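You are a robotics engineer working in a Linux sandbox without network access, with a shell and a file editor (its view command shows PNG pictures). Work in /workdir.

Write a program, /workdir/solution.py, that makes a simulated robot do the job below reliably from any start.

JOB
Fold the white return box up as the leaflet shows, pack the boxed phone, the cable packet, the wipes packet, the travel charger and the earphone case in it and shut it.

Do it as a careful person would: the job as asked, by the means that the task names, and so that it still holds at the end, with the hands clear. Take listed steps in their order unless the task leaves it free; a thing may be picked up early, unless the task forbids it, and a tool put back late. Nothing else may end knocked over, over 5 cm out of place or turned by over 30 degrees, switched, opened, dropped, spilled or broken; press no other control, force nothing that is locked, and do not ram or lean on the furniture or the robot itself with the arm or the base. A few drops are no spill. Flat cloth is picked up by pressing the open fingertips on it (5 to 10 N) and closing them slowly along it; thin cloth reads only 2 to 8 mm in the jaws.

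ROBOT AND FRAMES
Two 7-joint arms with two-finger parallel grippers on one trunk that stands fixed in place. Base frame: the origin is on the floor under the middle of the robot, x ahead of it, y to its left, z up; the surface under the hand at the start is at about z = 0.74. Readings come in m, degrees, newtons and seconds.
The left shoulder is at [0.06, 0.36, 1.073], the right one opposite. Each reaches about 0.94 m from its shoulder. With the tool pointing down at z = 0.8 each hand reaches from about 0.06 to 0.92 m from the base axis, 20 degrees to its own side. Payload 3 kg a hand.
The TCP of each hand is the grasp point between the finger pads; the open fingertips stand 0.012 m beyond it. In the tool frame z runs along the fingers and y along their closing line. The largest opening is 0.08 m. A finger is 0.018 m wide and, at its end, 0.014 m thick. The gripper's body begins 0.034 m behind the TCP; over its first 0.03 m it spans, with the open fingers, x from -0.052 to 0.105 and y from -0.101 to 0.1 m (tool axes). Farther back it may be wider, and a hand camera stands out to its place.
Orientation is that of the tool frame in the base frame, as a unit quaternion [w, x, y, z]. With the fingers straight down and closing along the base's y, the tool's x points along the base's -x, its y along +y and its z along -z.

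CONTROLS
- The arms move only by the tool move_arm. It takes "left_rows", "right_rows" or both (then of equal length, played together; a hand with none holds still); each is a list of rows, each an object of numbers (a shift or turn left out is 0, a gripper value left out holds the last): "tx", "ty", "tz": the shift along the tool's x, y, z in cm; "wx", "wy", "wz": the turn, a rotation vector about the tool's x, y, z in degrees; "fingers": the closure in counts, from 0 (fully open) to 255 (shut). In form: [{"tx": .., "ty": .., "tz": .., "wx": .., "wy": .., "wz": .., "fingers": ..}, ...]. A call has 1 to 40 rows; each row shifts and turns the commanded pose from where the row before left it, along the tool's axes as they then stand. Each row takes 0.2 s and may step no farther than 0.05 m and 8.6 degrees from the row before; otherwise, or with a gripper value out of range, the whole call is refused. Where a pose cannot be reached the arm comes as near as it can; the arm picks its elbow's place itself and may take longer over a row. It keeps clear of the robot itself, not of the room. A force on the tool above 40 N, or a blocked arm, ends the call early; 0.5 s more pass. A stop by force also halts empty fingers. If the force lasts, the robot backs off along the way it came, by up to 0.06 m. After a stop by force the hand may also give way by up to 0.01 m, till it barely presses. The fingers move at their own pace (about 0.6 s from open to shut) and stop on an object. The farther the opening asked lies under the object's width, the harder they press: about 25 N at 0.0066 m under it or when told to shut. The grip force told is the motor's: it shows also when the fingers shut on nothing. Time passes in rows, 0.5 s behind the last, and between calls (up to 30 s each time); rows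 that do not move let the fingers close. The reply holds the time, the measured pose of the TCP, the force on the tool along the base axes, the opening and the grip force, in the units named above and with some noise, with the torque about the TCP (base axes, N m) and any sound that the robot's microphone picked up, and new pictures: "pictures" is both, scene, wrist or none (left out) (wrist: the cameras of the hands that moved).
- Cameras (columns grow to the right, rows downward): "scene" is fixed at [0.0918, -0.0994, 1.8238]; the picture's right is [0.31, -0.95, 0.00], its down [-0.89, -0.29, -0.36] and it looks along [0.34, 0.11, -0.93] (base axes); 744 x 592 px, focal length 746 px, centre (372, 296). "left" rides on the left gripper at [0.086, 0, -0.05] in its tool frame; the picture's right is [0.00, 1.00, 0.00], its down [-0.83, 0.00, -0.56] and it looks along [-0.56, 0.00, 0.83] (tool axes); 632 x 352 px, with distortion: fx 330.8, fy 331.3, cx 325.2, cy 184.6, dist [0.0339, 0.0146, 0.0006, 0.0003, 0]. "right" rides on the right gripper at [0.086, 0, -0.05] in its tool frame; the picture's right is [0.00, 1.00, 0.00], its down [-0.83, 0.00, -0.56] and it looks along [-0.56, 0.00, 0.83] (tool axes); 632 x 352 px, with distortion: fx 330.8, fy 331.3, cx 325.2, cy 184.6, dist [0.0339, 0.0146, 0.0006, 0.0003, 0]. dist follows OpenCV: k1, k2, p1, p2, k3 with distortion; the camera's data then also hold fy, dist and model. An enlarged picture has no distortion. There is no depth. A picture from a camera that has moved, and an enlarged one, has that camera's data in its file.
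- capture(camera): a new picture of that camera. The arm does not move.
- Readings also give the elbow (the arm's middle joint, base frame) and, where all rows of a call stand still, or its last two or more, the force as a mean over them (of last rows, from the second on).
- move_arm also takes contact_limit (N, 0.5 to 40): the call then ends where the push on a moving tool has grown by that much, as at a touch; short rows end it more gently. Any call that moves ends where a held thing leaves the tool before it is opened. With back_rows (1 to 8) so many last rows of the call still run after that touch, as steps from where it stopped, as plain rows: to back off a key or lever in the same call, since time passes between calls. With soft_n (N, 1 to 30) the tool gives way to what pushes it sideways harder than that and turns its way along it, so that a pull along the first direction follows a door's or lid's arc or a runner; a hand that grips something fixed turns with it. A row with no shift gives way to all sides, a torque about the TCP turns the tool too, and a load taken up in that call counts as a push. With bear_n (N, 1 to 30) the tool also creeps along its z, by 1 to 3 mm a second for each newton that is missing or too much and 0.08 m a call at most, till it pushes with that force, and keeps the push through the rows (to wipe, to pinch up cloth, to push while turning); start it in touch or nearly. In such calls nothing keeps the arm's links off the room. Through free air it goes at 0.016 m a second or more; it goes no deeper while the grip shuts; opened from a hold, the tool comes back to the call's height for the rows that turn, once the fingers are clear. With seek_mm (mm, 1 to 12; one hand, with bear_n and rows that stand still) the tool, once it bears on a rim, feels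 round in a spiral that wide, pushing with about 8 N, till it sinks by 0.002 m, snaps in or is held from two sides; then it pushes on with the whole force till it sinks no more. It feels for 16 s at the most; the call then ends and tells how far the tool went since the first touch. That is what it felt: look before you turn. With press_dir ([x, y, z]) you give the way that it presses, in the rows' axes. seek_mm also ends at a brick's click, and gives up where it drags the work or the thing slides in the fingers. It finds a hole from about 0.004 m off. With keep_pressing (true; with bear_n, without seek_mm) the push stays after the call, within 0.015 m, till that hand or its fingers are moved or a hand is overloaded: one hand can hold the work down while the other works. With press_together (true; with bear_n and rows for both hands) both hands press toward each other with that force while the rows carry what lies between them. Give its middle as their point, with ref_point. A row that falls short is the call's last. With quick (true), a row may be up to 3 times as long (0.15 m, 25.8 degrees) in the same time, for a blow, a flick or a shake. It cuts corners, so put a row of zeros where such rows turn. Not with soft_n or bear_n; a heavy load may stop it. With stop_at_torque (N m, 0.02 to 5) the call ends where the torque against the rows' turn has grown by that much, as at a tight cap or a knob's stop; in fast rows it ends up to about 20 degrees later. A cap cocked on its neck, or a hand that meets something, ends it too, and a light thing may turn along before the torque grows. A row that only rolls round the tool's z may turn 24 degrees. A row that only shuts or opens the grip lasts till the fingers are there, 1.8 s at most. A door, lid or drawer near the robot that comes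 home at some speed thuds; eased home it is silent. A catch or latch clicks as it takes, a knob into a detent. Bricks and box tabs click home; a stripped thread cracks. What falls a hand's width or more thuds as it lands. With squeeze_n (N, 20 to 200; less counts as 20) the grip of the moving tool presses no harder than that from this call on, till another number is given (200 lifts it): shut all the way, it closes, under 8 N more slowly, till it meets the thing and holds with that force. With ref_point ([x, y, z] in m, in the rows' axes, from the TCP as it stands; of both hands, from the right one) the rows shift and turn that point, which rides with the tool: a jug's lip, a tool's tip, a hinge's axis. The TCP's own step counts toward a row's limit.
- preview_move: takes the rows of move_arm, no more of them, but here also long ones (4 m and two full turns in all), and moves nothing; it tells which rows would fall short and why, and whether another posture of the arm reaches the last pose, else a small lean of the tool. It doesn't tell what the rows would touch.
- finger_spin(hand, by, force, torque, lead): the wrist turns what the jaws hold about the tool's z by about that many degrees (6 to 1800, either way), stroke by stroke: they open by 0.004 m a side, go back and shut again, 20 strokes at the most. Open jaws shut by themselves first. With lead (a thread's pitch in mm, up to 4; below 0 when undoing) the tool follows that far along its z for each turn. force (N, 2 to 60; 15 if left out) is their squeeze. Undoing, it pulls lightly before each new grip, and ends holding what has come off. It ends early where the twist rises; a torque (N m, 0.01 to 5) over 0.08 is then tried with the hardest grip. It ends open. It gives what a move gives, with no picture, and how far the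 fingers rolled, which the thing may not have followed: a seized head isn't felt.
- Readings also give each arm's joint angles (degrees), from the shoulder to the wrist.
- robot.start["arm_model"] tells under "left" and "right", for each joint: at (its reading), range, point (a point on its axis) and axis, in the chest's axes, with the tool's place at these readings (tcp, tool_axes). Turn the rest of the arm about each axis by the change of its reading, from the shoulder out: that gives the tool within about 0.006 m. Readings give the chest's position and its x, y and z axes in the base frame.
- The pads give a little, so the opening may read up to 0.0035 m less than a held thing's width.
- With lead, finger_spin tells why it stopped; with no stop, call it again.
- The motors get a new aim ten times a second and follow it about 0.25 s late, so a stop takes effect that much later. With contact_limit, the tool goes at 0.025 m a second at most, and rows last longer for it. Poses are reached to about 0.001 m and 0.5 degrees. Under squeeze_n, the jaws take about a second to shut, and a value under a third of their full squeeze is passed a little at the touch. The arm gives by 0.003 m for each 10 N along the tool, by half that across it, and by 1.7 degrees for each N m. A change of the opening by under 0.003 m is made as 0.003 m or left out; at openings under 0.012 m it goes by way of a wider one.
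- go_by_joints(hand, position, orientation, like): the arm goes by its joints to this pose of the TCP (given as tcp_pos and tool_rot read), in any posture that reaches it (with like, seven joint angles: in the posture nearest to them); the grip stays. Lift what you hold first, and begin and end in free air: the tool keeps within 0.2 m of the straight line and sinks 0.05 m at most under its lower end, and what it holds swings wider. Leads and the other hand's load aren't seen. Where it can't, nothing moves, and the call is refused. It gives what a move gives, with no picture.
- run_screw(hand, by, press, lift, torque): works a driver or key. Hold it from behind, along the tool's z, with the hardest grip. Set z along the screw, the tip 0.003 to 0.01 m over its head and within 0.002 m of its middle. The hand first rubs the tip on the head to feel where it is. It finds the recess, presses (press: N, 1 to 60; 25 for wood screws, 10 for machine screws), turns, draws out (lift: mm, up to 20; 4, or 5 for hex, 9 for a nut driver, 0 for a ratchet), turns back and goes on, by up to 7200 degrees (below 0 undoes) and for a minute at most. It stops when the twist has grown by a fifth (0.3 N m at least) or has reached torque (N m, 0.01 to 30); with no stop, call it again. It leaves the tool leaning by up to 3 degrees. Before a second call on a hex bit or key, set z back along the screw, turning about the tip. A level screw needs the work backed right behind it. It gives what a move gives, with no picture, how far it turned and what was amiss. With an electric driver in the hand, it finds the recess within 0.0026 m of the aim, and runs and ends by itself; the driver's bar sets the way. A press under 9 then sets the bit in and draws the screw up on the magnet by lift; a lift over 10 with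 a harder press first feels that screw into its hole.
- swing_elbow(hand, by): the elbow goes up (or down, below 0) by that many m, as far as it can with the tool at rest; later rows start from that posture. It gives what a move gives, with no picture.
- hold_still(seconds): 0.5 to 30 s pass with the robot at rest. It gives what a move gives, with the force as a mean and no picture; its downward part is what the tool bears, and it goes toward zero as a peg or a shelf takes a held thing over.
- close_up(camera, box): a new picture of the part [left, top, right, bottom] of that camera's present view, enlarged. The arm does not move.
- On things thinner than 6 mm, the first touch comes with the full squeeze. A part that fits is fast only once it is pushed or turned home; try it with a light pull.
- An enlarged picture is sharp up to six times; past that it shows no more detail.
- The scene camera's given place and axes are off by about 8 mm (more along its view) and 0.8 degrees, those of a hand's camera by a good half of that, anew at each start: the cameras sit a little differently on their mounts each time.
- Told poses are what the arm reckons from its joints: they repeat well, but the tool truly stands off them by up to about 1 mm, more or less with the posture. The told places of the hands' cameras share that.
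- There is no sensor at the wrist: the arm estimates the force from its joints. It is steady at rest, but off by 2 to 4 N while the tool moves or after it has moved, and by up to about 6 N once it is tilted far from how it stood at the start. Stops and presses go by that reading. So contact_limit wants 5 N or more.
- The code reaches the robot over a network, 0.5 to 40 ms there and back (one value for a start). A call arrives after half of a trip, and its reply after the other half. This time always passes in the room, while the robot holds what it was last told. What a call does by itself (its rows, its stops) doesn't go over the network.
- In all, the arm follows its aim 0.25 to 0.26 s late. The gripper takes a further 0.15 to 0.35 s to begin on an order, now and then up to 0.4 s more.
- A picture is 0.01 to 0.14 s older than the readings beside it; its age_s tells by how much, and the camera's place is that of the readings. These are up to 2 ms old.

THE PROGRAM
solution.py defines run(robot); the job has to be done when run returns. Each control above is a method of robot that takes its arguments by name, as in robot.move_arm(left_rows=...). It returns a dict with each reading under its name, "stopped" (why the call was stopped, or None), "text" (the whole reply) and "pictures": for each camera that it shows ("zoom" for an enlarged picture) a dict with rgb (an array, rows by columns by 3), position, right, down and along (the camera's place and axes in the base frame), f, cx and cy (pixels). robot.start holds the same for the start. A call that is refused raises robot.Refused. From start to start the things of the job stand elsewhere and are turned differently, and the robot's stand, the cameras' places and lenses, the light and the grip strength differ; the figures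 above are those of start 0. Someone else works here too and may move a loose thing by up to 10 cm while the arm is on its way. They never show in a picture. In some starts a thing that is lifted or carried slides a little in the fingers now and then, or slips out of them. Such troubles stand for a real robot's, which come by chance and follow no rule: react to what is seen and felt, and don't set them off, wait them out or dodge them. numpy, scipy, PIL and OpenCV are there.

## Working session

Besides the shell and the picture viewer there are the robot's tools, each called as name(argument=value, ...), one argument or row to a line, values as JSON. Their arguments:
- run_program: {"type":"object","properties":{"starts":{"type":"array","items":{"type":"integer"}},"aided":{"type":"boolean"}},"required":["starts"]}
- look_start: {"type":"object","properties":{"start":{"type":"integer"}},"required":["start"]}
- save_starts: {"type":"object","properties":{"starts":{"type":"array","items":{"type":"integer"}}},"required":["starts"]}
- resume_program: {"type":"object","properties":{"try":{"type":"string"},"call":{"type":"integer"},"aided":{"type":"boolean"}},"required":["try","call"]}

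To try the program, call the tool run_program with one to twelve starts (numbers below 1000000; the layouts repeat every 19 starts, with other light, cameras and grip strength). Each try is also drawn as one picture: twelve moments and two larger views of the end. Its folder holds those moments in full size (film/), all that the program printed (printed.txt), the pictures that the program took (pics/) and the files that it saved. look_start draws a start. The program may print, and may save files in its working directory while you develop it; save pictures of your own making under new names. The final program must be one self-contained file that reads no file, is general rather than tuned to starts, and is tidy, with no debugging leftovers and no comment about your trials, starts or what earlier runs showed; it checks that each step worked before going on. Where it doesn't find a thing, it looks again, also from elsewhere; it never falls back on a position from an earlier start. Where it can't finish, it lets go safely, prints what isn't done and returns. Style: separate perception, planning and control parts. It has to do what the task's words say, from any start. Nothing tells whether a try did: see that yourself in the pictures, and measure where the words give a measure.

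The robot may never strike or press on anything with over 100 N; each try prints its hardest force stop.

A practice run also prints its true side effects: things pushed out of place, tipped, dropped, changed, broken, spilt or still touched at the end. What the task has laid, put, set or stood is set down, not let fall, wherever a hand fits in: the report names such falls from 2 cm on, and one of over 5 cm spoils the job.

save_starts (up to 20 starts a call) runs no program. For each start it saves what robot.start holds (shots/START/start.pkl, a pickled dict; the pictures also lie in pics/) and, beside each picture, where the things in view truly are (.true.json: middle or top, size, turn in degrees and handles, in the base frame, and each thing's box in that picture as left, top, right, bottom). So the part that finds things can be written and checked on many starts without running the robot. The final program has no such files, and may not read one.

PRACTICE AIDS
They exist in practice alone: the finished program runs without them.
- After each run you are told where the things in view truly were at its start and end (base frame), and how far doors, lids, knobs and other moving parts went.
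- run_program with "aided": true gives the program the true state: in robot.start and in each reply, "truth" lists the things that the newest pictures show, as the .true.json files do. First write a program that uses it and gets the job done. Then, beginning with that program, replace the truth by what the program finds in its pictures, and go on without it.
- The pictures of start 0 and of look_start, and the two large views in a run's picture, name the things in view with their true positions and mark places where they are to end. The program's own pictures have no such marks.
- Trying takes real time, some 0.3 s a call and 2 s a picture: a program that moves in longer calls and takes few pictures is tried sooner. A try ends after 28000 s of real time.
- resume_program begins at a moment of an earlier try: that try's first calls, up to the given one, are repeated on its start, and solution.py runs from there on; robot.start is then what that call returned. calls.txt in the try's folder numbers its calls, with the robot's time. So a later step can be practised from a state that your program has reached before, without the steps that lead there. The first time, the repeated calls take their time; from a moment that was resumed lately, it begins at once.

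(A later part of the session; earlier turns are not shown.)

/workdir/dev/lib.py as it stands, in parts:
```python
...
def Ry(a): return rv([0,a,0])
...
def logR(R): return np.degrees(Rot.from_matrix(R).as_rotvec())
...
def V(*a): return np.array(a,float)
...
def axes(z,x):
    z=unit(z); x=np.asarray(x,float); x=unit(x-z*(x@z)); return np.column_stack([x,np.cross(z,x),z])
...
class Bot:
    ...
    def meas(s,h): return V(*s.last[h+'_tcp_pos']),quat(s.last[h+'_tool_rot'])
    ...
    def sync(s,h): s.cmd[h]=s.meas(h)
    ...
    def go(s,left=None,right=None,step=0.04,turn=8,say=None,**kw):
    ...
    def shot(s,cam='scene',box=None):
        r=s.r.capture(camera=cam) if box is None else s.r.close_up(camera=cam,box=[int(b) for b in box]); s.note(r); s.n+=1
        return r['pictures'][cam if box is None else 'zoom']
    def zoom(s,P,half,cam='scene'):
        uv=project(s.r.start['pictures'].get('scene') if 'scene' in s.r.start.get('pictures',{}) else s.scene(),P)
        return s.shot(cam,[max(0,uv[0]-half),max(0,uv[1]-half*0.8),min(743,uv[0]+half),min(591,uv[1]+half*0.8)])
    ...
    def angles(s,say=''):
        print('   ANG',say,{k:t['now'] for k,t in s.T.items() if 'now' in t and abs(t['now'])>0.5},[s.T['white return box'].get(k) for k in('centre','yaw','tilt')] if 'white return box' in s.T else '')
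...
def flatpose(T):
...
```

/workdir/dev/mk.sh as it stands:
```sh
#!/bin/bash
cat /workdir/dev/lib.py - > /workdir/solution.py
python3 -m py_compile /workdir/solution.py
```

run_program(
  starts=[8],
  aided=true,
)

```text
start 8: the program ran to its end; ended at 75 s after 57 calls; force stops 0; side effects: none; picture: runs/004_start8/film.png
truly, at the start (base frame, m): white return box middle [0.502, -0.014, 0.741], turned 177.0 degrees; boxed phone middle [0.452, 0.429, 0.748], turned -30.0 degrees; white return box inside top [0.502, -0.015, 0.743], turned 177.0 degrees; cable packet middle [0.37, 0.25, 0.75], turned -161.0 degrees; wipes packet middle [0.507, -0.411, 0.749], turned -101.0 degrees; travel charger middle [0.595, -0.471, 0.751], turned -32.0 degrees; earphone case middle [0.358, -0.402, 0.751], turned -89.0 degrees; white return box lid flap middle [0.484, -0.323, 0.741], turned to 0.0 degrees (shut 90.0, open 0.0); white return box lid middle [0.49, -0.225, 0.741], turned to 0.0 degrees (shut 90.0, open 0.0); white return box left lid wing middle [0.607, -0.235, 0.741], turned to 0.0 degrees (shut 90.0, open 0.0); white return box right front ear middle [0.381, 0.101, 0.741], turned to -0.0 degrees (shut 90.0, open 0.0); white return box right side middle [0.374, -0.006, 0.741], turned to 0.0 degrees (shut 90.0, open 0.0); white return box front wall middle [0.509, 0.094, 0.741], turned to -0.0 degrees (shut 90.0, open 0.0); white return box wall top middle [0.51, 0.124, 0.741], turned to -0.0 degrees (shut 90.0, open 0.0); white return box inner wall middle [0.512, 0.153, 0.741], turned to -0.0 degrees (shut 90.0, open 0.0); white return box right lid wing middle [0.372, -0.221, 0.741], turned to 0.0 degrees (shut 90.0, open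 0.0)
truly, at the end (base frame, m): white return box middle [0.502, -0.014, 0.741], turned 177.0 degrees; boxed phone middle [0.452, 0.429, 0.748], turned -30.0 degrees; white return box inside top [0.502, -0.015, 0.743], turned 177.0 degrees; cable packet middle [0.37, 0.25, 0.75], turned -161.0 degrees; wipes packet middle [0.507, -0.411, 0.749], turned -101.0 degrees; travel charger middle [0.595, -0.471, 0.751], turned -32.0 degrees; earphone case middle [0.358, -0.402, 0.751], turned -89.0 degrees; white return box inner wall middle [0.512, 0.153, 0.741], turned to -0.0 degrees (shut 90.0, open 0.0); white return box wall top middle [0.51, 0.124, 0.741], turned to -0.0 degrees (shut 90.0, open 0.0); white return box left front ear middle [0.636, 0.086, 0.741], turned to -0.0 degrees (shut 90.0, open 0.0); white return box front wall middle [0.509, 0.094, 0.741], turned to -0.0 degrees (shut 90.0, open 0.0); white return box lid flap middle [0.484, -0.323, 0.741], turned to 0.0 degrees (shut 90.0, open 0.0); white return box lid middle [0.49, -0.225, 0.741], turned to 0.0 degrees (shut 90.0, open 0.0); white return box right front ear middle [0.381, 0.101, 0.741], turned to -0.0 degrees (shut 90.0, open 0.0); white return box right lid wing middle [0.372, -0.221, 0.741], turned to 0.0 degrees (shut 90.0, open 0.0); white return box left lid wing middle [0.607, -0.235, 0.741], turned to 0.0 degrees (shut 90.0, open 0.0)
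truly, parts that move: white return box lid flap turns from 90 (shut) to 0 (open) degrees: 0 at the start, 0 to 0 on the way, 0 at the end; white return box lid turns from 90 (shut) to 0 (open) degrees: 0 at the start, 0 to 0 on the way, 0 at the end; white return box left lid wing turns from 90 (shut) to 0 (open) degrees: 0 at the start, 0 to 0 on the way, 0 at the end; white return box right front ear turns from 90 (shut) to 0 (open) degrees: -0 at the start, -0 to -0 on the way, -0 at the end; white return box right side turns from 90 (shut) to 0 (open) degrees: 0 at the start, 0 to 0 on the way, 0 at the end; white return box front wall turns from 90 (shut) to 0 (open) degrees: -0 at the start, -0 to -0 on the way, -0 at the end; white return box wall top turns from 90 (shut) to 0 (open) degrees: -0 at the start, -0 to -0 on the way, -0 at the end; white return box inner wall turns from 90 (shut) to 0 (open) degrees: -0 at the start, -0 to -0 on the way, -0 at the end
.2 -0.3] F [-0.3 -1.5  0.9] w 0.0 q [9.9, 33.8, -3.9, 134.1, -5.4, -2.6, 11.9]
RES y-15 0.014399999999999968 [-0.6  0.3  1.5] [ 0.272   0.1816 -0.3108]
[36] t=49.5  stopped in row 13 (left hand): the force on the tool changed by as much as was asked; the commanded pose now lies on the row's line, as far along as the tool got
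      left p [0.5993 0.2999 0.7532] err mm [-0.7 -0.1 10.2] deg [-0.1  0.   0.1] F [ 0.5 -0.9 -0.9] w 0.0 q [3.2, 34.3, 2.8, 122.5, -2.1, 28.2, 7.6]
RES y5 0.01319999999999999 [1.4 1.1 0.3] [-0.1095  0.0438  0.1195]
[40] t=54.7  stopped in row 12 (left hand): the force on the tool changed by as much as was asked; the commanded pose now lies on the row's line, as far along as the tool got
      left p [0.6009 0.2998 0.7538] err mm [ 0.9 -0.2 10.8] deg [-0.2 -0.   0. ] F [0.1 0.5 2.2] w 0.0 q [2.6, 35.7, 3.4, 118.4, -1.3, 36.0, 6.7]
RES y10 0.013800000000000034 [0.7 0.4 2. ] [-0.2284 -0.0158  0.02  ]
[44] t=59.7  stopped in row 11 (left hand): the force on the tool changed by as much as was asked; the commanded pose now lies on the row's line, as far along as the tool got
      left p [0.5994 0.2999 0.7546] err mm [-0.6 -0.1 11.6] deg [0.  0.  0.1] F [-1.8  0.7  1. ] w 0.0 q [2.2, 39.1, 3.7, 110.2, -0.5, 50.7, 5.9]
RES y20 0.014600000000000057 [-2.4  1.   0.2] [0.0199 0.0359 0.1128]
[48] t=64.5  stopped in row 10 (left hand): the force on the tool changed by as much as was asked; the commanded pose now lies on the row's line, as far along as the tool got
      left p [0.6002 0.2999 0.7554] err mm [ 0.2 -0.1 12.4] deg [ 0.1 -0.2 -0.4] F [-2.5  1.5  1.1] w 0.0 q [2.2, 44.1, 3.7, 100.4, -0.1, 65.3, 5.3]
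RES y30 0.01539999999999997 [-2.4 -1.   1.2] [ 0.1325 -0.2036 -0.3915]
[52] t=69.6  stopped in row 10 (left hand): the force on the tool changed by as much as was asked; the commanded pose now lies on the row's line, as far along as the tool got
      left p [0.6003 0.3002 0.7551] err mm [ 0.3  0.2 12.1] deg [0.2 0.3 0.2] F [-0.3  1.   0.8] w 0.0 q [2.0, 54.9, 3.8, 82.3, 0.8, 88.1, 5.4]
RES y45 0.015100000000000002 [-1.3 -1.8  0.7] [0.1936 0.2838 0.1679]
[56] t=74.3  stopped in row 9 (left hand): the force on the tool changed by as much as was asked; the commanded pose now lies on the row's line, as far along as the tool got
      left p [0.6001 0.2997 0.7562] err mm [ 0.1 -0.3 13.2] deg [-0.2 -0.5  0.2] F [-2.2  1.7  3.6] w 0.0 q [2.0, 63.0, 3.9, 69.0, 1.3, 102.3, 5.3]
RES y55 0.016199999999999992 [-1.5  1.1  1.5] [-0.1504 -0.4863  0.2075]
```

```bash
cd /workdir; grep RES runs/004_start8/printed.txt; grep -A1 '^\[4\]' runs/004_start8/printed.txt
```

```text
RES 0 0.012399999999999967 [ 0.   0.8 -0.1] [ 0.      0.1146 -0.2292]
RES x5 0.013499999999999956 [ 1.2 -0.1 -0.8] [ 0.1852 -0.1095  0.1195]
RES x10 0.014600000000000057 [1.3 1.5 0.6] [-0.3266 -0.0942  0.2383]
RES x15 0.01529999999999998 [-2.5 -1.6 -0.2] [ 0.2952 -0.0986  0.1285]
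RES x20 0.01629999999999998 [-1.8  1.3  0.7] [-0.2816  0.2591 -0.5113]
RES x25 0.016900000000000026 [-1.3  1.3  0.2] [0.2903 0.0992 0.4474]
RES x-20 0.01629999999999998 [0.7 0.1 1. ] [-0.3028 -0.3585  0.0532]
RES y-15 0.014399999999999968 [-0.6  0.3  1.5] [ 0.272   0.1816 -0.3108]
RES y5 0.01319999999999999 [1.4 1.1 0.3] [-0.1095  0.0438  0.1195]
RES y10 0.013800000000000034 [0.7 0.4 2. ] [-0.2284 -0.0158  0.02  ]
RES y20 0.014600000000000057 [-2.4  1.   0.2] [0.0199 0.0359 0.1128]
RES y30 0.01539999999999997 [-2.4 -1.   1.2] [ 0.1325 -0.2036 -0.3915]
RES y45 0.015100000000000002 [-1.3 -1.8  0.7] [0.1936 0.2838 0.1679]
RES y55 0.016199999999999992 [-1.5  1.1  1.5] [-0.1504 -0.4863  0.2075]
[4] t=7.6  stopped in row 15 (left hand): the force on the tool changed by as much as was asked; the commanded pose now lies on the row's line, as far along as the tool got
      left p [0.5994 0.3001 0.7524] err mm [-0.6  0.1  9.4] deg [ 0.   0.1 -0.2] F [ 0.1 -1.2  0.5] w 0.0 q [10.2, 33.7, -3.3, 125.9, 5.2, 20.7, 2.5]
```

```bash
cd /workdir; dev/mk.sh <<'E'
def run(robot):
    b=Bot(robot); c,B=flatpose(b.T); print(c,logR(B))
    W=lambda *p:c+B@V(*p); D=lambda *p:B@V(*p)
    RR=axes(D(0,-np.sin(.26),-np.cos(.26)),D(0,1,0)); RL=axes([0,0,-1],D(1,0,0))
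    y=-.03
    b.go(left=[(W(.175,y,.08),RL,0.0)],right=[(W(0,.14,.15),RR,0.0)],say='over')
    b.go(left=[(W(.175,y,.0132),RL)],right=[(W(0,.11,.022),RR)],say='down')
    b.go(right=[(None,None)]*3,bear_n=15,keep_pressing=True,say='hold'); b.sync('right')
    b.go(left=[(W(.160,y,.0132),RL)],step=.001,contact_limit=6,say='touch')
    p=B.T@(b.meas('left')[0]-c); print('touch at',p)
    def at(a,r): 
        a=np.radians(a); return W(.1015+r*np.cos(a)+.009,y,.0015+r*np.sin(a)+.0124-.0007)
    r0=p[0]-.009-.1015-.001
    def look(say): b.zoom(W(.11,0,.02),80); b.angles(say)
    b.go(left=[(at(a,r0),RL) for a in range(0,21,2)],say='20'); look(20)
    b.go(left=[(at(a,r0),RL) for a in range(22,41,2)],say='40'); look(40)
    b.go(left=[(at(a,r0),RL) for a in range(42,61,2)],say='60'); look(60)
    b.go(left=[(at(50,r0+.012),RL),(at(10,r0+.02),RL)],step=.003,say='off'); look('rel60')
    for top in (90,120,150,170):
        b.go(left=[(at(10,r0+.02),RL),(at(10,.035),RL)],step=.005)
        b.go(left=[(at(a,.04)+(D(.0015,0,0) if a<=90 else D(0,0,.002)),RL) for a in range(30,top+1,5)],say=str(top)); look(top)
        b.go(left=[(at(a,.04)+D(.0015,0,0),RL) for a in range(top,25,-10)]+[(at(10,r0+.02),RL)]); look('rel')
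        robot.hold_still(seconds=10); look('rel+10')
E
```

```text
(no output)
```

run_program(
  starts=[8],
  aided=true,
)

```text
start 8: the program ran to its end; ended at 103 s after 40 calls; force stops 2, the hardest at 40 N; side effects: none; picture: runs/005_start8/film.png
truly, at the start (base frame, m): white return box middle [0.502, -0.014, 0.741], turned 177.0 degrees; boxed phone middle [0.452, 0.429, 0.748], turned -30.0 degrees; white return box inside top [0.502, -0.015, 0.743], turned 177.0 degrees; cable packet middle [0.37, 0.25, 0.75], turned -161.0 degrees; wipes packet middle [0.507, -0.411, 0.749], turned -101.0 degrees; travel charger middle [0.595, -0.471, 0.751], turned -32.0 degrees; earphone case middle [0.358, -0.402, 0.751], turned -89.0 degrees; white return box lid flap middle [0.484, -0.323, 0.741], turned to 0.0 degrees (shut 90.0, open 0.0); white return box lid middle [0.49, -0.225, 0.741], turned to 0.0 degrees (shut 90.0, open 0.0); white return box left lid wing middle [0.607, -0.235, 0.741], turned to 0.0 degrees (shut 90.0, open 0.0); white return box right front ear middle [0.381, 0.101, 0.741], turned to -0.0 degrees (shut 90.0, open 0.0); white return box right side middle [0.374, -0.006, 0.741], turned to 0.0 degrees (shut 90.0, open 0.0); white return box front wall middle [0.509, 0.094, 0.741], turned to -0.0 degrees (shut 90.0, open 0.0); white return box wall top middle [0.51, 0.124, 0.741], turned to -0.0 degrees (shut 90.0, open 0.0); white return box inner wall middle [0.512, 0.153, 0.741], turned to -0.0 degrees (shut 90.0, open 0.0); white return box right lid wing middle [0.372, -0.221, 0.741], turned to 0.0 degrees (shut 90.0, open 0.0)
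truly, at the end (base frame, m): white return box middle [0.504, -0.014, 0.742], turned 176.0 degrees; boxed phone middle [0.452, 0.429, 0.748], turned -30.0 degrees; white return box inside top [0.504, -0.016, 0.743], turned 176.0 degrees; cable packet middle [0.37, 0.25, 0.75], turned -161.0 degrees; travel charger middle [0.595, -0.471, 0.751], turned -32.0 degrees; white return box right side middle [0.376, -0.006, 0.742], turned to -0.0 degrees (shut 90.0, open 0.0); white return box back wall middle [0.497, -0.122, 0.742], turned to -0.0 degrees (shut 90.0, open 0.0); white return box right front ear middle [0.383, 0.101, 0.742], turned to 0.0 degrees (shut 90.0, open 0.0); white return box lid middle [0.491, -0.225, 0.742], turned to 0.0 degrees (shut 90.0, open 0.0); white return box right back ear middle [0.37, -0.114, 0.742], turned to 0.0 degrees (shut 90.0, open 0.0); white return box left back ear middle [0.625, -0.13, 0.742], turned to -0.0 degrees (shut 90.0, open 0.0); white return box right lid wing middle [0.374, -0.221, 0.742], turned to -0.0 degrees (shut 90.0, open 0.0); white return box left lid wing middle [0.608, -0.236, 0.741], turned to 0.0 degrees (shut 90.0, open 0.0); white return box left side middle [0.632, -0.022, 0.742], turned to 0.0 degrees (shut 90.0, open 0.0); white return box front wall middle [0.511, 0.094, 0.742], turned to 0.0 degrees (shut 90.0, open 0.0); white return box lid flap middle [0.485, -0.323, 0.742], turned to 0.0 degrees (shut 90.0, open 0.0)
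truly, parts that move: white return box lid flap turns from 90 (shut) to 0 (open) degrees: 0 at the start, 0 to 0 on the way, 0 at the end; white return box lid turns from 90 (shut) to 0 (open) degrees: 0 at the start, 0 to 0 on the way, 0 at the end; white return box left lid wing turns from 90 (shut) to 0 (open) degrees: 0 at the start, 0 to 0 on the way, 0 at the end; white return box right front ear turns from 90 (shut) to 0 (open) degrees: -0 at the start, -0 to -0 on the way, 0 at the end; white return box right side turns from 90 (shut) to 0 (open) degrees: 0 at the start, 0 to 0 on the way, -0 at the end; white return box front wall turns from 90 (shut) to 0 (open) degrees: -0 at the start, -0 to -0 on the way, 0 at the end; white return box wall top turns from 90 (shut) to 0 (open) degrees: -0 at the start, -0 to -0 on the way, -0 at the end; white return box inner wall turns from 90 (shut) to 0 (open) degrees: -0 at the start, -0 to -0 on the way, -0 at the end
0.4946 -0.1349  0.8116] err mm [-0.8 -0.8 -0.5] deg [ 0.1 -0.2 -0.2] F [0.  1.9 1.5] w 0.0 q [14.3, 19.3, 13.6, 141.2, 34.0, 14.9, -92.5]
[4] t=8.0 touch
      left p [0.3429 0.0258 0.7535] err mm [-1.3  0.   0.3] deg [ 0.3 -0.1  0. ] F [-1.1 -2.7 -2. ] w 0.0081 q [40.9, 24.8, 5.8, 145.7, -15.7, 10.1, 58.3]
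touch at [ 0.1613 -0.0299  0.0135]
[5] t=10.8 20
      left p [0.346  0.0256 0.77  ] err mm [-0.9 -0.  -0.2] deg [ 0.3 -0.1  0. ] F [-0.3 -0.4 -0.9] w 0.0081 q [39.2, 22.0, 7.5, 146.2, -14.4, 12.4, 57.0]
   ANG 20 {} [[0.504, -0.014, 0.742], 176.0, 0]
[7] t=13.3 40
      left p [0.354  0.0251 0.7849] err mm [-1.5 -0.  -0.3] deg [ 0.3 -0.1  0. ] F [-2.7 -2.3 -1.9] w 0.0081 q [37.3, 19.8, 9.0, 146.0, -13.0, 14.9, 55.1]
   ANG 40 {} [[0.504, -0.014, 0.742], 176.0, 0]
[9] t=15.8 60
      left p [0.3674 0.0242 0.7965] err mm [-1.4 -0.1  0.1] deg [ 0.3 -0.1  0. ] F [ 0.7 -0.3  1.4] w 0.0081 q [35.5, 18.7, 10.0, 144.6, -11.7, 17.4, 52.9]
   ANG 60 {} [[0.504, -0.014, 0.742], 176.0, 0]
[11] t=20.8 off
      left p [0.324  0.0268 0.765 ] err mm [-1.  -0.1 -0.3] deg [ 0.3 -0.1  0. ] F [ 1.1 -1.1  0.3] w 0.0081 q [42.0, 21.7, 6.6, 148.6, -15.3, 10.3, 59.8]
   ANG rel60 {} [[0.504, -0.014, 0.742], 176.0, 0]
[14] t=26.0 90
      left p [0.3906 0.023  0.7934] err mm [-1.5  0.   0.2] deg [ 0.3 -0.1  0. ] F [-1.3 -0.5 -0.6] w 0.0081 q [34.1, 20.9, 9.6, 141.4, -11.7, 18.5, 50.9]
   ANG 90 {} [[0.504, -0.014, 0.742], 176.0, 0]
   ANG rel {} [[0.504, -0.014, 0.742], 176.0, 0]
   ANG rel+10 {} [[0.504, -0.014, 0.742], 176.0, 0]
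[20] t=45.1 120
      left p [0.4127 0.0216 0.7894] err mm [-0.9 -0.1 -0.4] deg [ 0.3 -0.1  0. ] F [-0.4 -0.3 -0.2] w 0.0081 q [33.1, 23.1, 9.1, 138.1, -11.5, 19.6, 48.9]
   ANG 120 {} [[0.504, -0.014, 0.742], 176.0, 0]
   ANG rel {} [[0.504, -0.014, 0.742], 176.0, 0]
   ANG rel+10 {} [[0.504, -0.014, 0.742], 176.0, 0]
[26] t=66.0 150
      left p [0.4277 0.0209 0.7742] err mm [-0.5  0.1 -1. ] deg [ 0.3 -0.1  0. ] F [-1.7 -0.3 -1.2] w 0.0081 q [33.1, 26.6, 7.9, 135.2, -11.9, 18.9, 48.1]
   ANG 150 {} [[0.504, -0.014, 0.742], 176.0, 0]
   ANG rel {} [[0.504, -0.014, 0.742], 176.0, 0]
   ANG rel+10 {} [[0.504, -0.014, 0.742], 176.0, 0]
[32] t=88.4 170
      left p [0.4333 0.0203 0.7613] err mm [ 0.3 -0.3 -0.8] deg [ 0.3 -0.1  0. ] F [ 0.5 -2.9 -0.8] w 0.0081 q [31.8, 29.1, 8.5, 133.7, -14.3, 18.0, 49.5]
   ANG 170 {} [[0.504, -0.014, 0.742], 176.0, 0]
   ANG rel {} [[0.504, -0.014, 0.742], 176.0, 0]
   ANG rel+10 {} [[0.504, -0.014, 0.742], 176.0, 0]
```

```bash
cd /workdir; head -12 runs/005_start8/printed.txt | cut -c1-400
```

```text
[ 0.5022 -0.0136  0.74  ] [  0.       0.     176.6323]
[1] t=2.8 over
      left p [0.3291 0.0263 0.8207] err mm [-0.2 -0.4  0.7] deg [-0.2  0.1 -0.1] F [ 0.5 -1.3 -0.8] w 0.0 q [35.9, 11.7, 13.5, 150.5, -8.0, 18.2, 53.3]
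      right p [ 0.4935 -0.1531  0.8895] err mm [-0.5  0.2 -0.5] deg [-0.1 -0.2  0.2] F [1.2 1.2 2.5] w 0.0 q [14.7, 5.6, 9.9, 144.5, 28.7, 25.6, -88.0]
[2] t=4.0 down stopped in row 4 (left hand): the force on the tool passed its limit at 40 N (the readings are from after the stop); the commanded pose is now the measured one
      left p [0.3295 0.0284 0.7526] err mm [ 0.2  1.7 -0.6] deg [ 0.2  0.5 -0.1] F [ 1.8  0.1 -1.7] w 0.0093 q [41.4, 24.2, 6.3, 147.4, -15.5, 9.2, 59.1]
      right p [ 0.4954 -0.1341  0.8121] err mm [ -0.3 -10.7  50.1] deg [-0.2  0.2  0.3] F [ 2.1  3.3 -1.1] w 0.0 q [14.4, 19.1, 13.5, 141.3, 33.9, 15.1, -92.5]
[3] t=4.5 hold stopped in row 1 (left hand): the force on the tool passed its limit at 40 N (the readings are from after the stop); the commanded pose is now the measured one
      right p [ 0.4946 -0.1349  0.8116] err mm [-0.8 -0.8 -0.5] deg [ 0.1 -0.2 -0.2] F [0.  1.9 1.5] w 0.0 q [14.3, 19.3, 13.6, 141.2, 34.0, 14.9, -92.5]
[4] t=8.0 touch
      left p [0.3429 0.0258 0.7535] err mm [-1.3  0.   0.3] deg [ 0.3 -0.1  0. ] F [-1.1 -2.7 -2. ] w 0.0081 q [40.9, 24.8, 5.8, 145.7, -15.7, 10.1, 58.3]
touch at [ 0.1613 -0.0299  0.0135]
```

View /workdir/runs/005_start8/film.png

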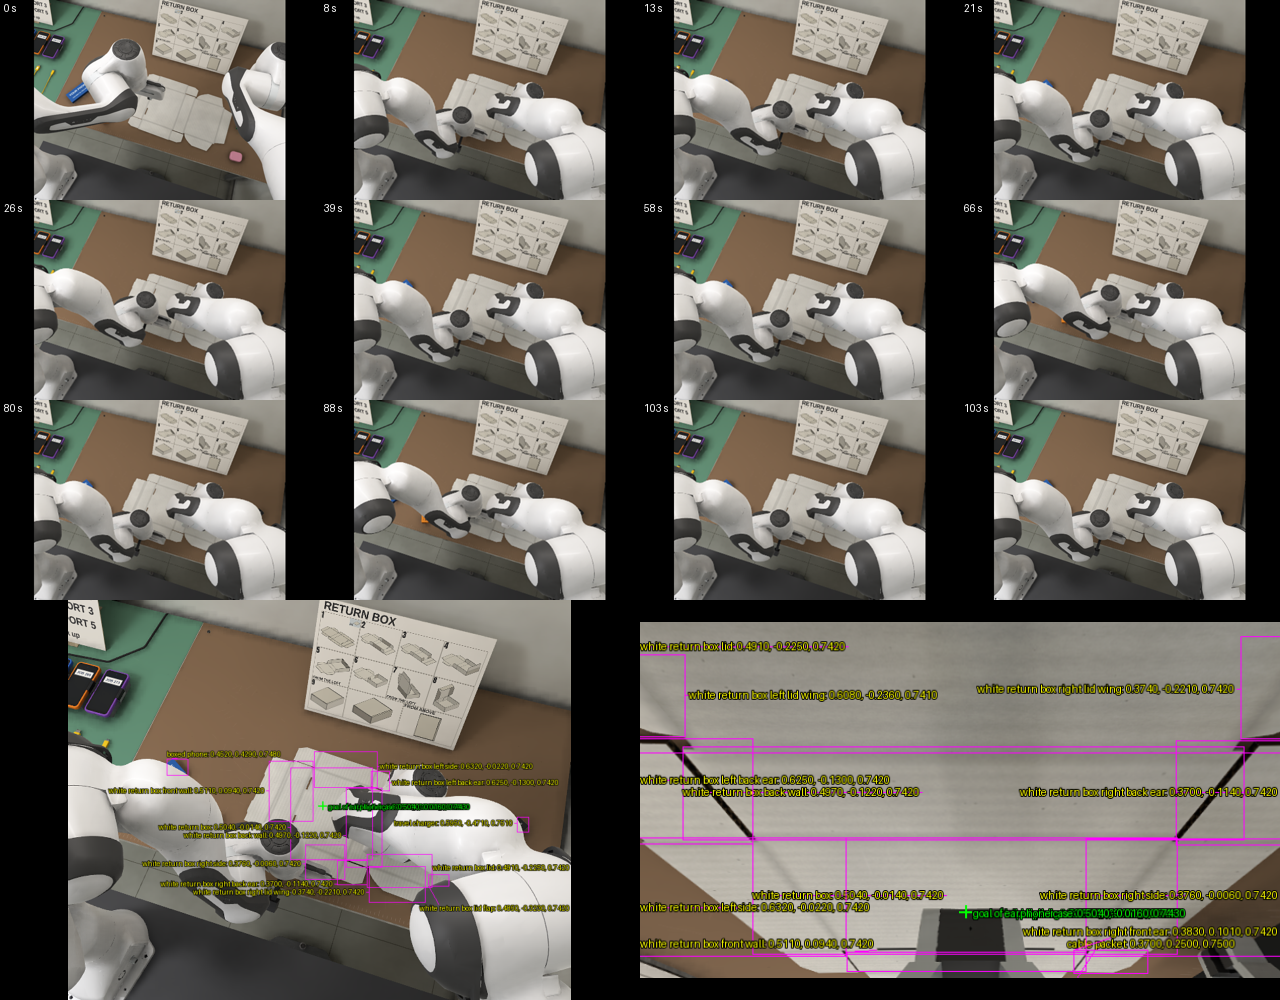

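```bash
cd /workdir; dev/mk.sh <<'E'
def run(robot):
    b=Bot(robot); c,B=flatpose(b.T); print(c,logR(B))
    W=lambda *p:c+B@V(*p); D=lambda *p:B@V(*p)
    RR=axes(D(0,-np.sin(.26),-np.cos(.26)),D(0,1,0)); RL=axes([0,0,-1],D(1,0,0))
    y=-.03
    b.go(left=[(W(.175,y,.08),RL,0.0)],right=[(W(0,.14,.15),RR,0.0)])
    b.go(left=[(W(.175,y,.03),RL)],right=[(W(0,.11,.035),RR)],step=.02)
    b.go(left=[(W(.175,y,.0132),RL)],right=[(W(0,.11,.02),RR)],step=.003)
    b.go(right=[(None,None)]*3,bear_n=15,keep_pressing=True,say='hold'); b.sync('right')
    b.go(left=[(W(.160,y,.0132),RL)],step=.001,contact_limit=6,say='touch')
    p=B.T@(b.meas('left')[0]-c); print('touch at',p)
    def at(a,r): 
        a=np.radians(a); return W(.1015+r*np.cos(a)+.009,y,.0015+r*np.sin(a)+.0124-.0007)
    r0=p[0]-.009-.1015-.0015
    def look(say): b.shot('left'); b.angles(say)
    b.go(left=[(at(a,r0),RL) for a in range(0,21,2)],say='20'); look(20)
    if abs(b.T['right side']['now'])<5: return
    b.go(left=[(at(a,r0),RL) for a in range(22,41,2)],say='40'); look(40)
    b.go(left=[(at(a,r0),RL) for a in range(42,61,2)],say='60'); look(60)
    b.go(left=[(at(50,r0+.012),RL),(at(10,r0+.02),RL)],step=.003); look('rel60')
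    for top in (90,120,150,170):
        b.go(left=[(at(10,r0+.02),RL),(at(10,.035),RL)],step=.005)
        b.go(left=[(at(a,.04)+(D(.0015,0,0) if a<=90 else D(0,0,.002)),RL) for a in range(30,top+1,5)],say=str(top)); look(top)
        b.go(left=[(at(a,.04)+D(.0015,0,0),RL) for a in range(top,25,-10)]+[(at(10,r0+.02),RL)]); look('rel')
    robot.hold_still(seconds=20); look('rel+20')
E
```

```text
(no output)
```

run_program(
  starts=[8],
  aided=true,
)

```text
start 8: the program ran to its end; ended at 13 s after 7 calls; force stops 0; side effects: rb box back is still touched; picture: runs/006_start8/film.png
truly, at the start (base frame, m): white return box middle [0.502, -0.014, 0.741], turned 177.0 degrees; boxed phone middle [0.452, 0.429, 0.748], turned -30.0 degrees; white return box inside top [0.502, -0.015, 0.743], turned 177.0 degrees; cable packet middle [0.37, 0.25, 0.75], turned -161.0 degrees; wipes packet middle [0.507, -0.411, 0.749], turned -101.0 degrees; travel charger middle [0.595, -0.471, 0.751], turned -32.0 degrees; earphone case middle [0.358, -0.402, 0.751], turned -89.0 degrees; white return box lid flap middle [0.484, -0.323, 0.741], turned to 0.0 degrees (shut 90.0, open 0.0); white return box lid middle [0.49, -0.225, 0.741], turned to 0.0 degrees (shut 90.0, open 0.0); white return box left lid wing middle [0.607, -0.235, 0.741], turned to 0.0 degrees (shut 90.0, open 0.0); white return box right front ear middle [0.381, 0.101, 0.741], turned to -0.0 degrees (shut 90.0, open 0.0); white return box right side middle [0.374, -0.006, 0.741], turned to 0.0 degrees (shut 90.0, open 0.0); white return box front wall middle [0.509, 0.094, 0.741], turned to -0.0 degrees (shut 90.0, open 0.0); white return box wall top middle [0.51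, 0.124, 0.741], turned to -0.0 degrees (shut 90.0, open 0.0); white return box inner wall middle [0.512, 0.153, 0.741], turned to -0.0 degrees (shut 90.0, open 0.0); white return box right lid wing middle [0.372, -0.221, 0.741], turned to 0.0 degrees (shut 90.0, open 0.0)
truly, at the end (base frame, m): white return box middle [0.503, -0.013, 0.741], turned 176.0 degrees; boxed phone middle [0.452, 0.429, 0.748], turned -30.0 degrees; travel charger middle [0.595, -0.471, 0.751], turned -32.0 degrees; white return box back wall middle [0.497, -0.121, 0.741], turned to -0.0 degrees (shut 90.0, open 0.0); white return box right side middle [0.375, -0.005, 0.742], turned to 0.2 degrees (shut 90.0, open 0.0); white return box right front ear middle [0.382, 0.102, 0.742], turned to 0.0 degrees (shut 90.0, open 0.0); white return box lid middle [0.49, -0.224, 0.742], turned to 0.1 degrees (shut 90.0, open 0.0); white return box left back ear middle [0.624, -0.129, 0.742], turned to 0.0 degrees (shut 90.0, open 0.0); white return box right back ear middle [0.369, -0.112, 0.742], turned to 0.1 degrees (shut 90.0, open 0.0); white return box right lid wing middle [0.373, -0.22, 0.742], turned to 0.0 degrees (shut 90.0, open 0.0); white return box left side middle [0.631, -0.021, 0.742], turned to 0.0 degrees (shut 90.0, open 0.0); white return box front wall middle [0.51, 0.095, 0.742], turned to 0.0 degrees (shut 90.0, open 0.0); white return box wall top middle [0.512, 0.125, 0.742], turned to -0.0 degrees (shut 90.0, open 0.0); white return box inner wall middle [0.514, 0.154, 0.742], turned to -0.0 degrees (shut 90.0, open 0.0); white return box left front ear middle [0.638, 0.086, 0.742], turned to -0.0 degrees (shut 90.0, open 0.0); leaflet middle [0.867, -0.074, 0.873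], turned -91.0 degrees
truly, parts that move: white return box lid flap turns from 90 (shut) to 0 (open) degrees: 0 at the start, 0 to 0 on the way, 0 at the end; white return box lid turns from 90 (shut) to 0 (open) degrees: 0 at the start, 0 to 0.1 on the way, 0.1 at the end; white return box left lid wing turns from 90 (shut) to 0 (open) degrees: 0 at the start, 0 to 0 on the way, 0 at the end; white return box right front ear turns from 90 (shut) to 0 (open) degrees: -0 at the start, -0 to -0 on the way, 0 at the end; white return box right side turns from 90 (shut) to 0 (open) degrees: 0 at the start, 0 to 0.2 on the way, 0.2 at the end; white return box front wall turns from 90 (shut) to 0 (open) degrees: -0 at the start, -0 to -0 on the way, 0 at the end; white return box wall top turns from 90 (shut) to 0 (open) degrees: -0 at the start, -0 to -0 on the way, -0 at the end; white return box inner wall turns from 90 (shut) to 0 (open) degrees: -0 at the start, -0 to -0 on the way, -0 at the end
[ 0.5022 -0.0136  0.74  ] [  0.       0.     176.6323]
[4] t=7.3 hold
      right p [ 0.4959 -0.1231  0.7569] err mm [ 0.2  0.3 -3.1] deg [-0.2 -0.1  0.1] F [-4.9 -2.1 14.6] w 0.0 q [13.3, 29.8, 16.2, 137.2, 35.9, 7.8, -95.0]
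[5] t=10.7 touch stopped in row 15 (left hand): the force on the tool changed by as much as was asked; the commanded pose now lies on the row's line, as far along as the tool got
      left p [0.341  0.0257 0.7534] err mm [-3.2 -0.1  0.2] deg [-0.2  0.1 -0.1] F [-0.1 -1.5 -1.2] w 0.0 q [40.4, 24.8, 6.4, 146.0, -15.0, 9.6, 57.6]
touch at [ 0.1632 -0.0297  0.0134]
[6] t=13.4 20
      left p [0.3457 0.0261 0.7706] err mm [ 0.1  0.4 -0.1] deg [ 0.5 -0.2 -0.2] F [-1.8 -2.4 -1.4] w 0.0 q [39.8, 21.8, 7.0, 146.3, -14.3, 12.5, 56.9]
   ANG 20 {} [[0.503, -0.013, 0.741], 176.0, 0]
```

```bash
cd /workdir; dev/mk.sh <<'E'
def run(robot):
    b=Bot(robot); c,B=flatpose(b.T); print(c,logR(B))
    W=lambda *p:c+B@V(*p); D=lambda *p:B@V(*p)
    R=axes([0,0,-1],D(1,0,0))
    y=0
    b.go(left=[(W(.175,y-.1,.15),R,0.04),(W(.175,y,.08),R)],right=[(W(-.175,y+.1,.15),R,0.04),(W(-.175,y,.08),R)])
    b.go(left=[(W(.175,y,.03),R)],right=[(W(-.175,y,.03),R)],step=.02)
    b.go(left=[(W(.17,y,.0132),R)],right=[(W(-.17,y,.0132),R)],step=.003,say='down')
    b.go(left=[(W(.160,y,.0132),R)],right=[(W(-.16,y,.0132),R)],step=.0005,contact_limit=8,say='touch')
    p=B.T@(b.meas('left')[0]-c); q=B.T@(b.meas('right')[0]-c); print('touch at',p,q); b.sync('left'); b.sync('right')
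    c=W((p[0]+q[0])/2,0,0)
    def at(a,r,s): 
        a=np.radians(a); return W(s*(.1015+r*np.cos(a)+.009),y,.0015+r*np.sin(a)+.0124-.0007)
    r0=(p[0]-q[0])/2-.009-.1015-.0015
    def look(say): b.shot('left'); b.angles(say)
    def both(L,**k): return b.go(left=[(at(a,r,1),R) for a,r in L],right=[(at(a,r,-1),R) for a,r in L],**k)
    both([(0,r0)]*3,say='squeeze')
    both([(a,r0) for a in range(0,21,2)],say='20'); look(20)
    if abs(b.T['right side']['now'])<5: return
    both([(a,r0) for a in range(22,41,2)],say='40'); look(40)
    both([(a,r0) for a in range(42,61,2)],say='60'); look(60)
    both([(50,r0+.012),(10,r0+.02)],step=.003); look('rel60')
    both([(10,.04)]+[(a,.04) for a in range(30,91,5)],step=.005,say='90'); look(90)
    both([(a,.04) for a in range(90,25,-10)]+[(10,r0+.02)],step=.01); look('rel')
    both([(10,.04)]+[(a,.04) for a in range(30,121,5)],step=.005,say='120'); look(120)
    both([(a,.04) for a in range(120,25,-10)]+[(10,r0+.02)],step=.01); look('rel')
    robot.hold_still(seconds=20); look('rel+20')
E
```

```text
(no output)
```

run_program(
  starts=[8],
  aided=true,
)

```text
start 8: the program ran to its end; ended at 14 s after 7 calls; force stops 0; side effects: rb box right side is still touched; rb box left side is still touched; picture: runs/007_start8/film.png
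truly, at the start (base frame, m): white return box middle [0.502, -0.014, 0.741], turned 177.0 degrees; boxed phone middle [0.452, 0.429, 0.748], turned -30.0 degrees; white return box inside top [0.502, -0.015, 0.743], turned 177.0 degrees; cable packet middle [0.37, 0.25, 0.75], turned -161.0 degrees; wipes packet middle [0.507, -0.411, 0.749], turned -101.0 degrees; travel charger middle [0.595, -0.471, 0.751], turned -32.0 degrees; earphone case middle [0.358, -0.402, 0.751], turned -89.0 degrees; white return box lid flap middle [0.484, -0.323, 0.741], turned to 0.0 degrees (shut 90.0, open 0.0); white return box lid middle [0.49, -0.225, 0.741], turned to 0.0 degrees (shut 90.0, open 0.0); white return box left lid wing middle [0.607, -0.235, 0.741], turned to 0.0 degrees (shut 90.0, open 0.0); white return box right front ear middle [0.381, 0.101, 0.741], turned to -0.0 degrees (shut 90.0, open 0.0); white return box right side middle [0.374, -0.006, 0.741], turned to 0.0 degrees (shut 90.0, open 0.0); white return box front wall middle [0.509, 0.094, 0.741], turned to -0.0 degrees (shut 90.0, open 0.0); white return box wall top middle [0.51, 0.124, 0.741], turned to -0.0 degrees (shut 90.0, open 0.0); white return box inner wall middle [0.512, 0.153, 0.741], turned to -0.0 degrees (shut 90.0, open 0.0); white return box right lid wing middle [0.372, -0.221, 0.741], turned to 0.0 degrees (shut 90.0, open 0.0)
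truly, at the end (base frame, m): white return box middle [0.503, -0.014, 0.759], turned 177.0 degrees; white return box inside top [0.503, -0.016, 0.761], turned 177.0 degrees; travel charger middle [0.595, -0.471, 0.751], turned -32.0 degrees; white return box right side middle [0.375, -0.006, 0.758], turned to -0.0 degrees (shut 90.0, open 0.0); white return box left side middle [0.631, -0.022, 0.76], turned to 0.0 degrees (shut 90.0, open 0.0); white return box right front ear middle [0.382, 0.101, 0.759], turned to 0.0 degrees (shut 90.0, open 0.0); white return box left back ear middle [0.624, -0.129, 0.76], turned to 0.0 degrees (shut 90.0, open 0.0); white return box right back ear middle [0.369, -0.114, 0.758], turned to 0.0 degrees (shut 90.0, open 0.0); white return box left front ear middle [0.637, 0.086, 0.76], turned to 0.0 degrees (shut 90.0, open 0.0); white return box front wall middle [0.509, 0.094, 0.76], turned to -0.0 degrees (shut 90.0, open 0.0); white return box back wall middle [0.497, -0.122, 0.758], turned to -1.4 degrees (shut 90.0, open 0.0); leaflet middle [0.867, -0.074, 0.873], turned -91.0 degrees; white return box wall top middle [0.511, 0.124, 0.76], turned to -0.0 degrees (shut 90.0, open 0.0); white return box right lid wing middle [0.373, -0.221, 0.754], turned to 0.0 degrees (shut 90.0, open 0.0); white return box inner wall middle [0.513, 0.153, 0.76], turned to -0.0 degrees (shut 90.0, open 0.0); white return box lid middle [0.49, -0.225, 0.755], turned to -0.3 degrees (shut 90.0, open 0.0)
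truly, parts that move: white return box lid flap turns from 90 (shut) to 0 (open) degrees: 0 at the start, 0 to 0 on the way, 0 at the end; white return box lid turns from 90 (shut) to 0 (open) degrees: 0 at the start, -0.3 to 0 on the way, -0.3 at the end; white return box left lid wing turns from 90 (shut) to 0 (open) degrees: 0 at the start, 0 to 0 on the way, 0 at the end; white return box right front ear turns from 90 (shut) to 0 (open) degrees: -0 at the start, -0 to -0 on the way, 0 at the end; white return box right side turns from 90 (shut) to 0 (open) degrees: 0 at the start, 0 to 0 on the way, -0 at the end; white return box front wall turns from 90 (shut) to 0 (open) degrees: -0 at the start, -0 to -0 on the way, -0 at the end; white return box wall top turns from 90 (shut) to 0 (open) degrees: -0 at the start, -0 to -0 on the way, -0 at the end; white return box inner wall turns from 90 (shut) to 0 (open) degrees: -0 at the start, -0 to -0 on the way, -0 at the end
[ 0.5022 -0.0136  0.74  ] [  0.       0.     176.6323]
[3] t=5.8 down
      left p [ 0.3319 -0.0041  0.7528] err mm [-0.6 -0.5 -0.4] deg [0. 0. 0.] F [-0.5 -2.   0.6] w 0.04 q [42.9, 26.3, 7.2, 142.7, -15.9, 11.6, 61.7]
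      right p [ 0.6724 -0.0239  0.7534] err mm [ 0.5 -0.3  0.2] deg [ 0.1 -0.  -0.1] F [1.2 1.9 1.1] w 0.04 q [21.5, 52.7, 8.4, 87.6, -10.2, 40.4, 37.9]
[4] t=10.6 touch stopped in row 20 (left hand): the force on the tool changed by as much as was asked; the commanded pose now lies on the row's line, as far along as the tool got
      left p [ 0.3398 -0.0042  0.7528] err mm [-2.7 -0.  -0.4] deg [0. 0. 0.] F [ 1.1 -1.4 -0.5] w 0.04 q [42.1, 26.7, 7.4, 141.8, -15.7, 12.1, 60.8]
      right p [ 0.6654 -0.0239  0.7541] err mm [ 3.5 -0.9  0.9] deg [ 0.2 -0.5  0. ] F [1.6 1.9 0.6] w 0.04 q [21.8, 51.5, 8.3, 89.8, -10.4, 39.0, 38.4]
touch at [0.1627 0.0002 0.0128] [-0.1635  0.0007  0.0141]
[5] t=11.7 squeeze
      left p [ 0.3398 -0.004   0.7532] err mm [-1.5  0.1  0. ] deg [ 0.   0.1 -0.1] F [-3.3 -1.6 -1.1] w 0.04 q [41.9, 26.6, 7.5, 141.9, -15.6, 12.2, 60.6]
      right p [ 0.6653 -0.0236  0.7532] err mm [ 1.4 -0.5  0. ] deg [-0.1  0.3 -0.1] F [4.1 1.3 1.5] w 0.04 q [21.8, 51.9, 8.4, 89.0, -10.2, 40.1, 38.3]
[6] t=14.4 20
      left p [ 0.3403 -0.0041  0.7696] err mm [-4.1  0.2 -1.1] deg [ 0.2  0.5 -0.1] F [-13.2  -1.2  -1.1] w 0.04 q [40.3, 23.9, 9.4, 142.4, -14.2, 14.8, 59.3]
      right p [ 0.6656 -0.0239  0.7719] err mm [ 4.7 -1.   1.2] deg [-0.  -0.1 -0.2] F [13.2  0.   0.5] w 0.04 q [21.6, 49.5, 8.5, 90.5, -10.0, 40.7, 38.3]
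   ANG 20 {'back wall': -1.4} [[0.503, -0.014, 0.759], 177.0, 0]
```

```bash
cd /workdir; dev/mk.sh <<'E'
def run(robot):
    b=Bot(robot); c,B=flatpose(b.T); print(c,logR(B))
    W=lambda *p:c+B@V(*p); D=lambda *p:B@V(*p)
    RL=axes([0,0,-1],D(1,0,0)); RR=RL@Ry(20)
    y=0
    b.go(left=[(W(.175,y-.1,.15),RL,0.04),(W(.175,y,.08),RL)],right=[(W(-.08,y+.1,.15),RL,0.08),(W(-.08,y,.08),RR)])
    b.go(left=[(W(.175,y,.03),RL)],right=[(W(-.08,y,.035),RR)],step=.02)
    b.go(left=[(W(.17,y,.0132),RL)],right=[(W(-.08,y,.02),RR)],step=.003)
    b.go(right=[(None,None)]*3,bear_n=20,keep_pressing=True,say='hold'); b.sync('right')
    b.go(left=[(W(.160,y,.0132),RL)],step=.0005,contact_limit=6,say='touch'); b.sync('left')
    p=B.T@(b.meas('left')[0]-c); print('touch at',p)
    def at(a,r): 
        a=np.radians(a); return W(.1015+r*np.cos(a)+.009,y,.0015+r*np.sin(a)+.0124-.0007)
    r0=p[0]-.009-.1015-.003
    def look(say): b.shot('left'); b.angles(say)
    b.go(left=[(at(0,r0),RL)]*2+[(at(a,r0),RL) for a in range(0,21,2)]+[(None,None)]*3,say='20'); look(20)
    if abs(b.T['right side']['now'])<5: return
    b.go(left=[(at(a,r0),RL) for a in range(22,41,2)],say='40'); look(40)
    b.go(left=[(at(a,r0),RL) for a in range(42,61,2)],say='60'); look(60)
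    b.go(left=[(at(50,r0+.015),RL),(at(10,r0+.02),RL)],step=.003); look('rel60')
    for top in (90,120,150,170):
        b.go(left=[(at(10,r0+.02),RL),(at(10,.035),RL)],step=.005)
        b.go(left=[(at(a,.04)+(D(.0015,0,0) if a<=90 else D(0,0,.002)),RL) for a in range(30,top+1,5)]+[(None,None)]*4,say=str(top)); look(top)
        b.go(left=[(at(a,.04)+D(.0015,0,0),RL) for a in range(top,25,-10)]+[(at(10,r0+.02),RL)]); look('rel')
    robot.hold_still(seconds=20); look('rel+20')
E
```

```text
(no output)
```

run_program(
  starts=[8],
  aided=true,
)

```text
start 8: the program ran to its end; ended at 15 s after 7 calls; force stops 0; side effects: rb box is still touched; picture: runs/008_start8/film.png
truly, at the start (base frame, m): white return box middle [0.502, -0.014, 0.741], turned 177.0 degrees; boxed phone middle [0.452, 0.429, 0.748], turned -30.0 degrees; white return box inside top [0.502, -0.015, 0.743], turned 177.0 degrees; cable packet middle [0.37, 0.25, 0.75], turned -161.0 degrees; wipes packet middle [0.507, -0.411, 0.749], turned -101.0 degrees; travel charger middle [0.595, -0.471, 0.751], turned -32.0 degrees; earphone case middle [0.358, -0.402, 0.751], turned -89.0 degrees; white return box lid flap middle [0.484, -0.323, 0.741], turned to 0.0 degrees (shut 90.0, open 0.0); white return box lid middle [0.49, -0.225, 0.741], turned to 0.0 degrees (shut 90.0, open 0.0); white return box left lid wing middle [0.607, -0.235, 0.741], turned to 0.0 degrees (shut 90.0, open 0.0); white return box right front ear middle [0.381, 0.101, 0.741], turned to -0.0 degrees (shut 90.0, open 0.0); white return box right side middle [0.374, -0.006, 0.741], turned to 0.0 degrees (shut 90.0, open 0.0); white return box front wall middle [0.509, 0.094, 0.741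], turned to -0.0 degrees (shut 90.0, open 0.0); white return box wall top middle [0.51, 0.124, 0.741], turned to -0.0 degrees (shut 90.0, open 0.0); white return box inner wall middle [0.512, 0.153, 0.741], turned to -0.0 degrees (shut 90.0, open 0.0); white return box right lid wing middle [0.372, -0.221, 0.741], turned to 0.0 degrees (shut 90.0, open 0.0)
truly, at the end (base frame, m): white return box middle [0.502, -0.014, 0.741], turned 177.0 degrees; white return box inside top [0.502, -0.015, 0.743], turned 177.0 degrees; white return box right side middle [0.374, -0.006, 0.742], turned to 0.8 degrees (shut 90.0, open 0.0); white return box left side middle [0.63, -0.021, 0.741], turned to 0.1 degrees (shut 90.0, open 0.0); white return box right front ear middle [0.381, 0.101, 0.742], turned to 0.0 degrees (shut 90.0, open 0.0); white return box right back ear middle [0.368, -0.113, 0.742], turned to 0.1 degrees (shut 90.0, open 0.0); white return box left back ear middle [0.624, -0.129, 0.742], turned to 0.1 degrees (shut 90.0, open 0.0); white return box left front ear middle [0.636, 0.086, 0.742], turned to 0.0 degrees (shut 90.0, open 0.0); white return box back wall middle [0.496, -0.122, 0.741], turned to 0.1 degrees (shut 90.0, open 0.0); white return box front wall middle [0.509, 0.094, 0.742], turned to 0.0 degrees (shut 90.0, open 0.0); white return box wall top middle [0.51, 0.124, 0.742], turned to -0.0 degrees (shut 90.0, open 0.0); white return box inner wall middle [0.512, 0.154, 0.742], turned to -0.0 degrees (shut 90.0, open 0.0); white return box right lid wing middle [0.372, -0.221, 0.742], turned to -0.0 degrees (shut 90.0, open 0.0); white return box lid middle [0.49, -0.225, 0.742], turned to -0.0 degrees (shut 90.0, open 0.0); leaflet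 middle [0.867, -0.074, 0.873], turned -91.0 degrees
truly, parts that move: white return box lid flap turns from 90 (shut) to 0 (open) degrees: 0 at the start, 0 to 0 on the way, 0 at the end; white return box lid turns from 90 (shut) to 0 (open) degrees: 0 at the start, 0 to 0 on the way, -0 at the end; white return box left lid wing turns from 90 (shut) to 0 (open) degrees: 0 at the start, 0 to 0 on the way, 0 at the end; white return box right front ear turns from 90 (shut) to 0 (open) degrees: -0 at the start, -0 to -0 on the way, 0 at the end; white return box right side turns from 90 (shut) to 0 (open) degrees: 0 at the start, 0 to 0.8 on the way, 0.8 at the end; white return box front wall turns from 90 (shut) to 0 (open) degrees: -0 at the start, -0 to -0 on the way, 0 at the end; white return box wall top turns from 90 (shut) to 0 (open) degrees: -0 at the start, -0 to -0 on the way, -0 at the end; white return box inner wall turns from 90 (shut) to 0 (open) degrees: -0 at the start, -0 to -0 on the way, -0 at the end
[ 0.5022 -0.0136  0.74  ] [  0.       0.     176.6323]
[4] t=6.7 hold
      right p [ 0.5812 -0.0184  0.7574] err mm [-0.9 -0.1 -2.6] deg [-0.  -0.5  0.1] F [-0.8 -2.5 20.7] w 0.0797 q [17.2, 49.3, 15.6, 93.0, -1.7, 55.5, 33.7]
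[5] t=10.8 touch stopped in row 18 (left hand): the force on the tool changed by as much as was asked; the commanded pose now lies on the row's line, as far along as the tool got
      left p [ 0.3391 -0.0044  0.7533] err mm [-3.4 -0.2  0.1] deg [0. 0. 0.] F [-1.4 -1.7 -2.1] w 0.04 q [42.1, 26.7, 7.4, 141.8, -15.7, 12.2, 60.8]
touch at [0.1633 0.0004 0.0133]
[6] t=14.6 20
      left p [ 0.3457 -0.004   0.7696] err mm [ 0.6  0.3 -0.6] deg [ 0.   0.  -0.1] F [-1.2  0.  -1. ] w 0.04 q [40.2, 24.1, 9.0, 142.1, -14.5, 14.6, 59.1]
   ANG 20 {'right side': 0.8} [[0.502, -0.014, 0.741], 177.0, 0]
```

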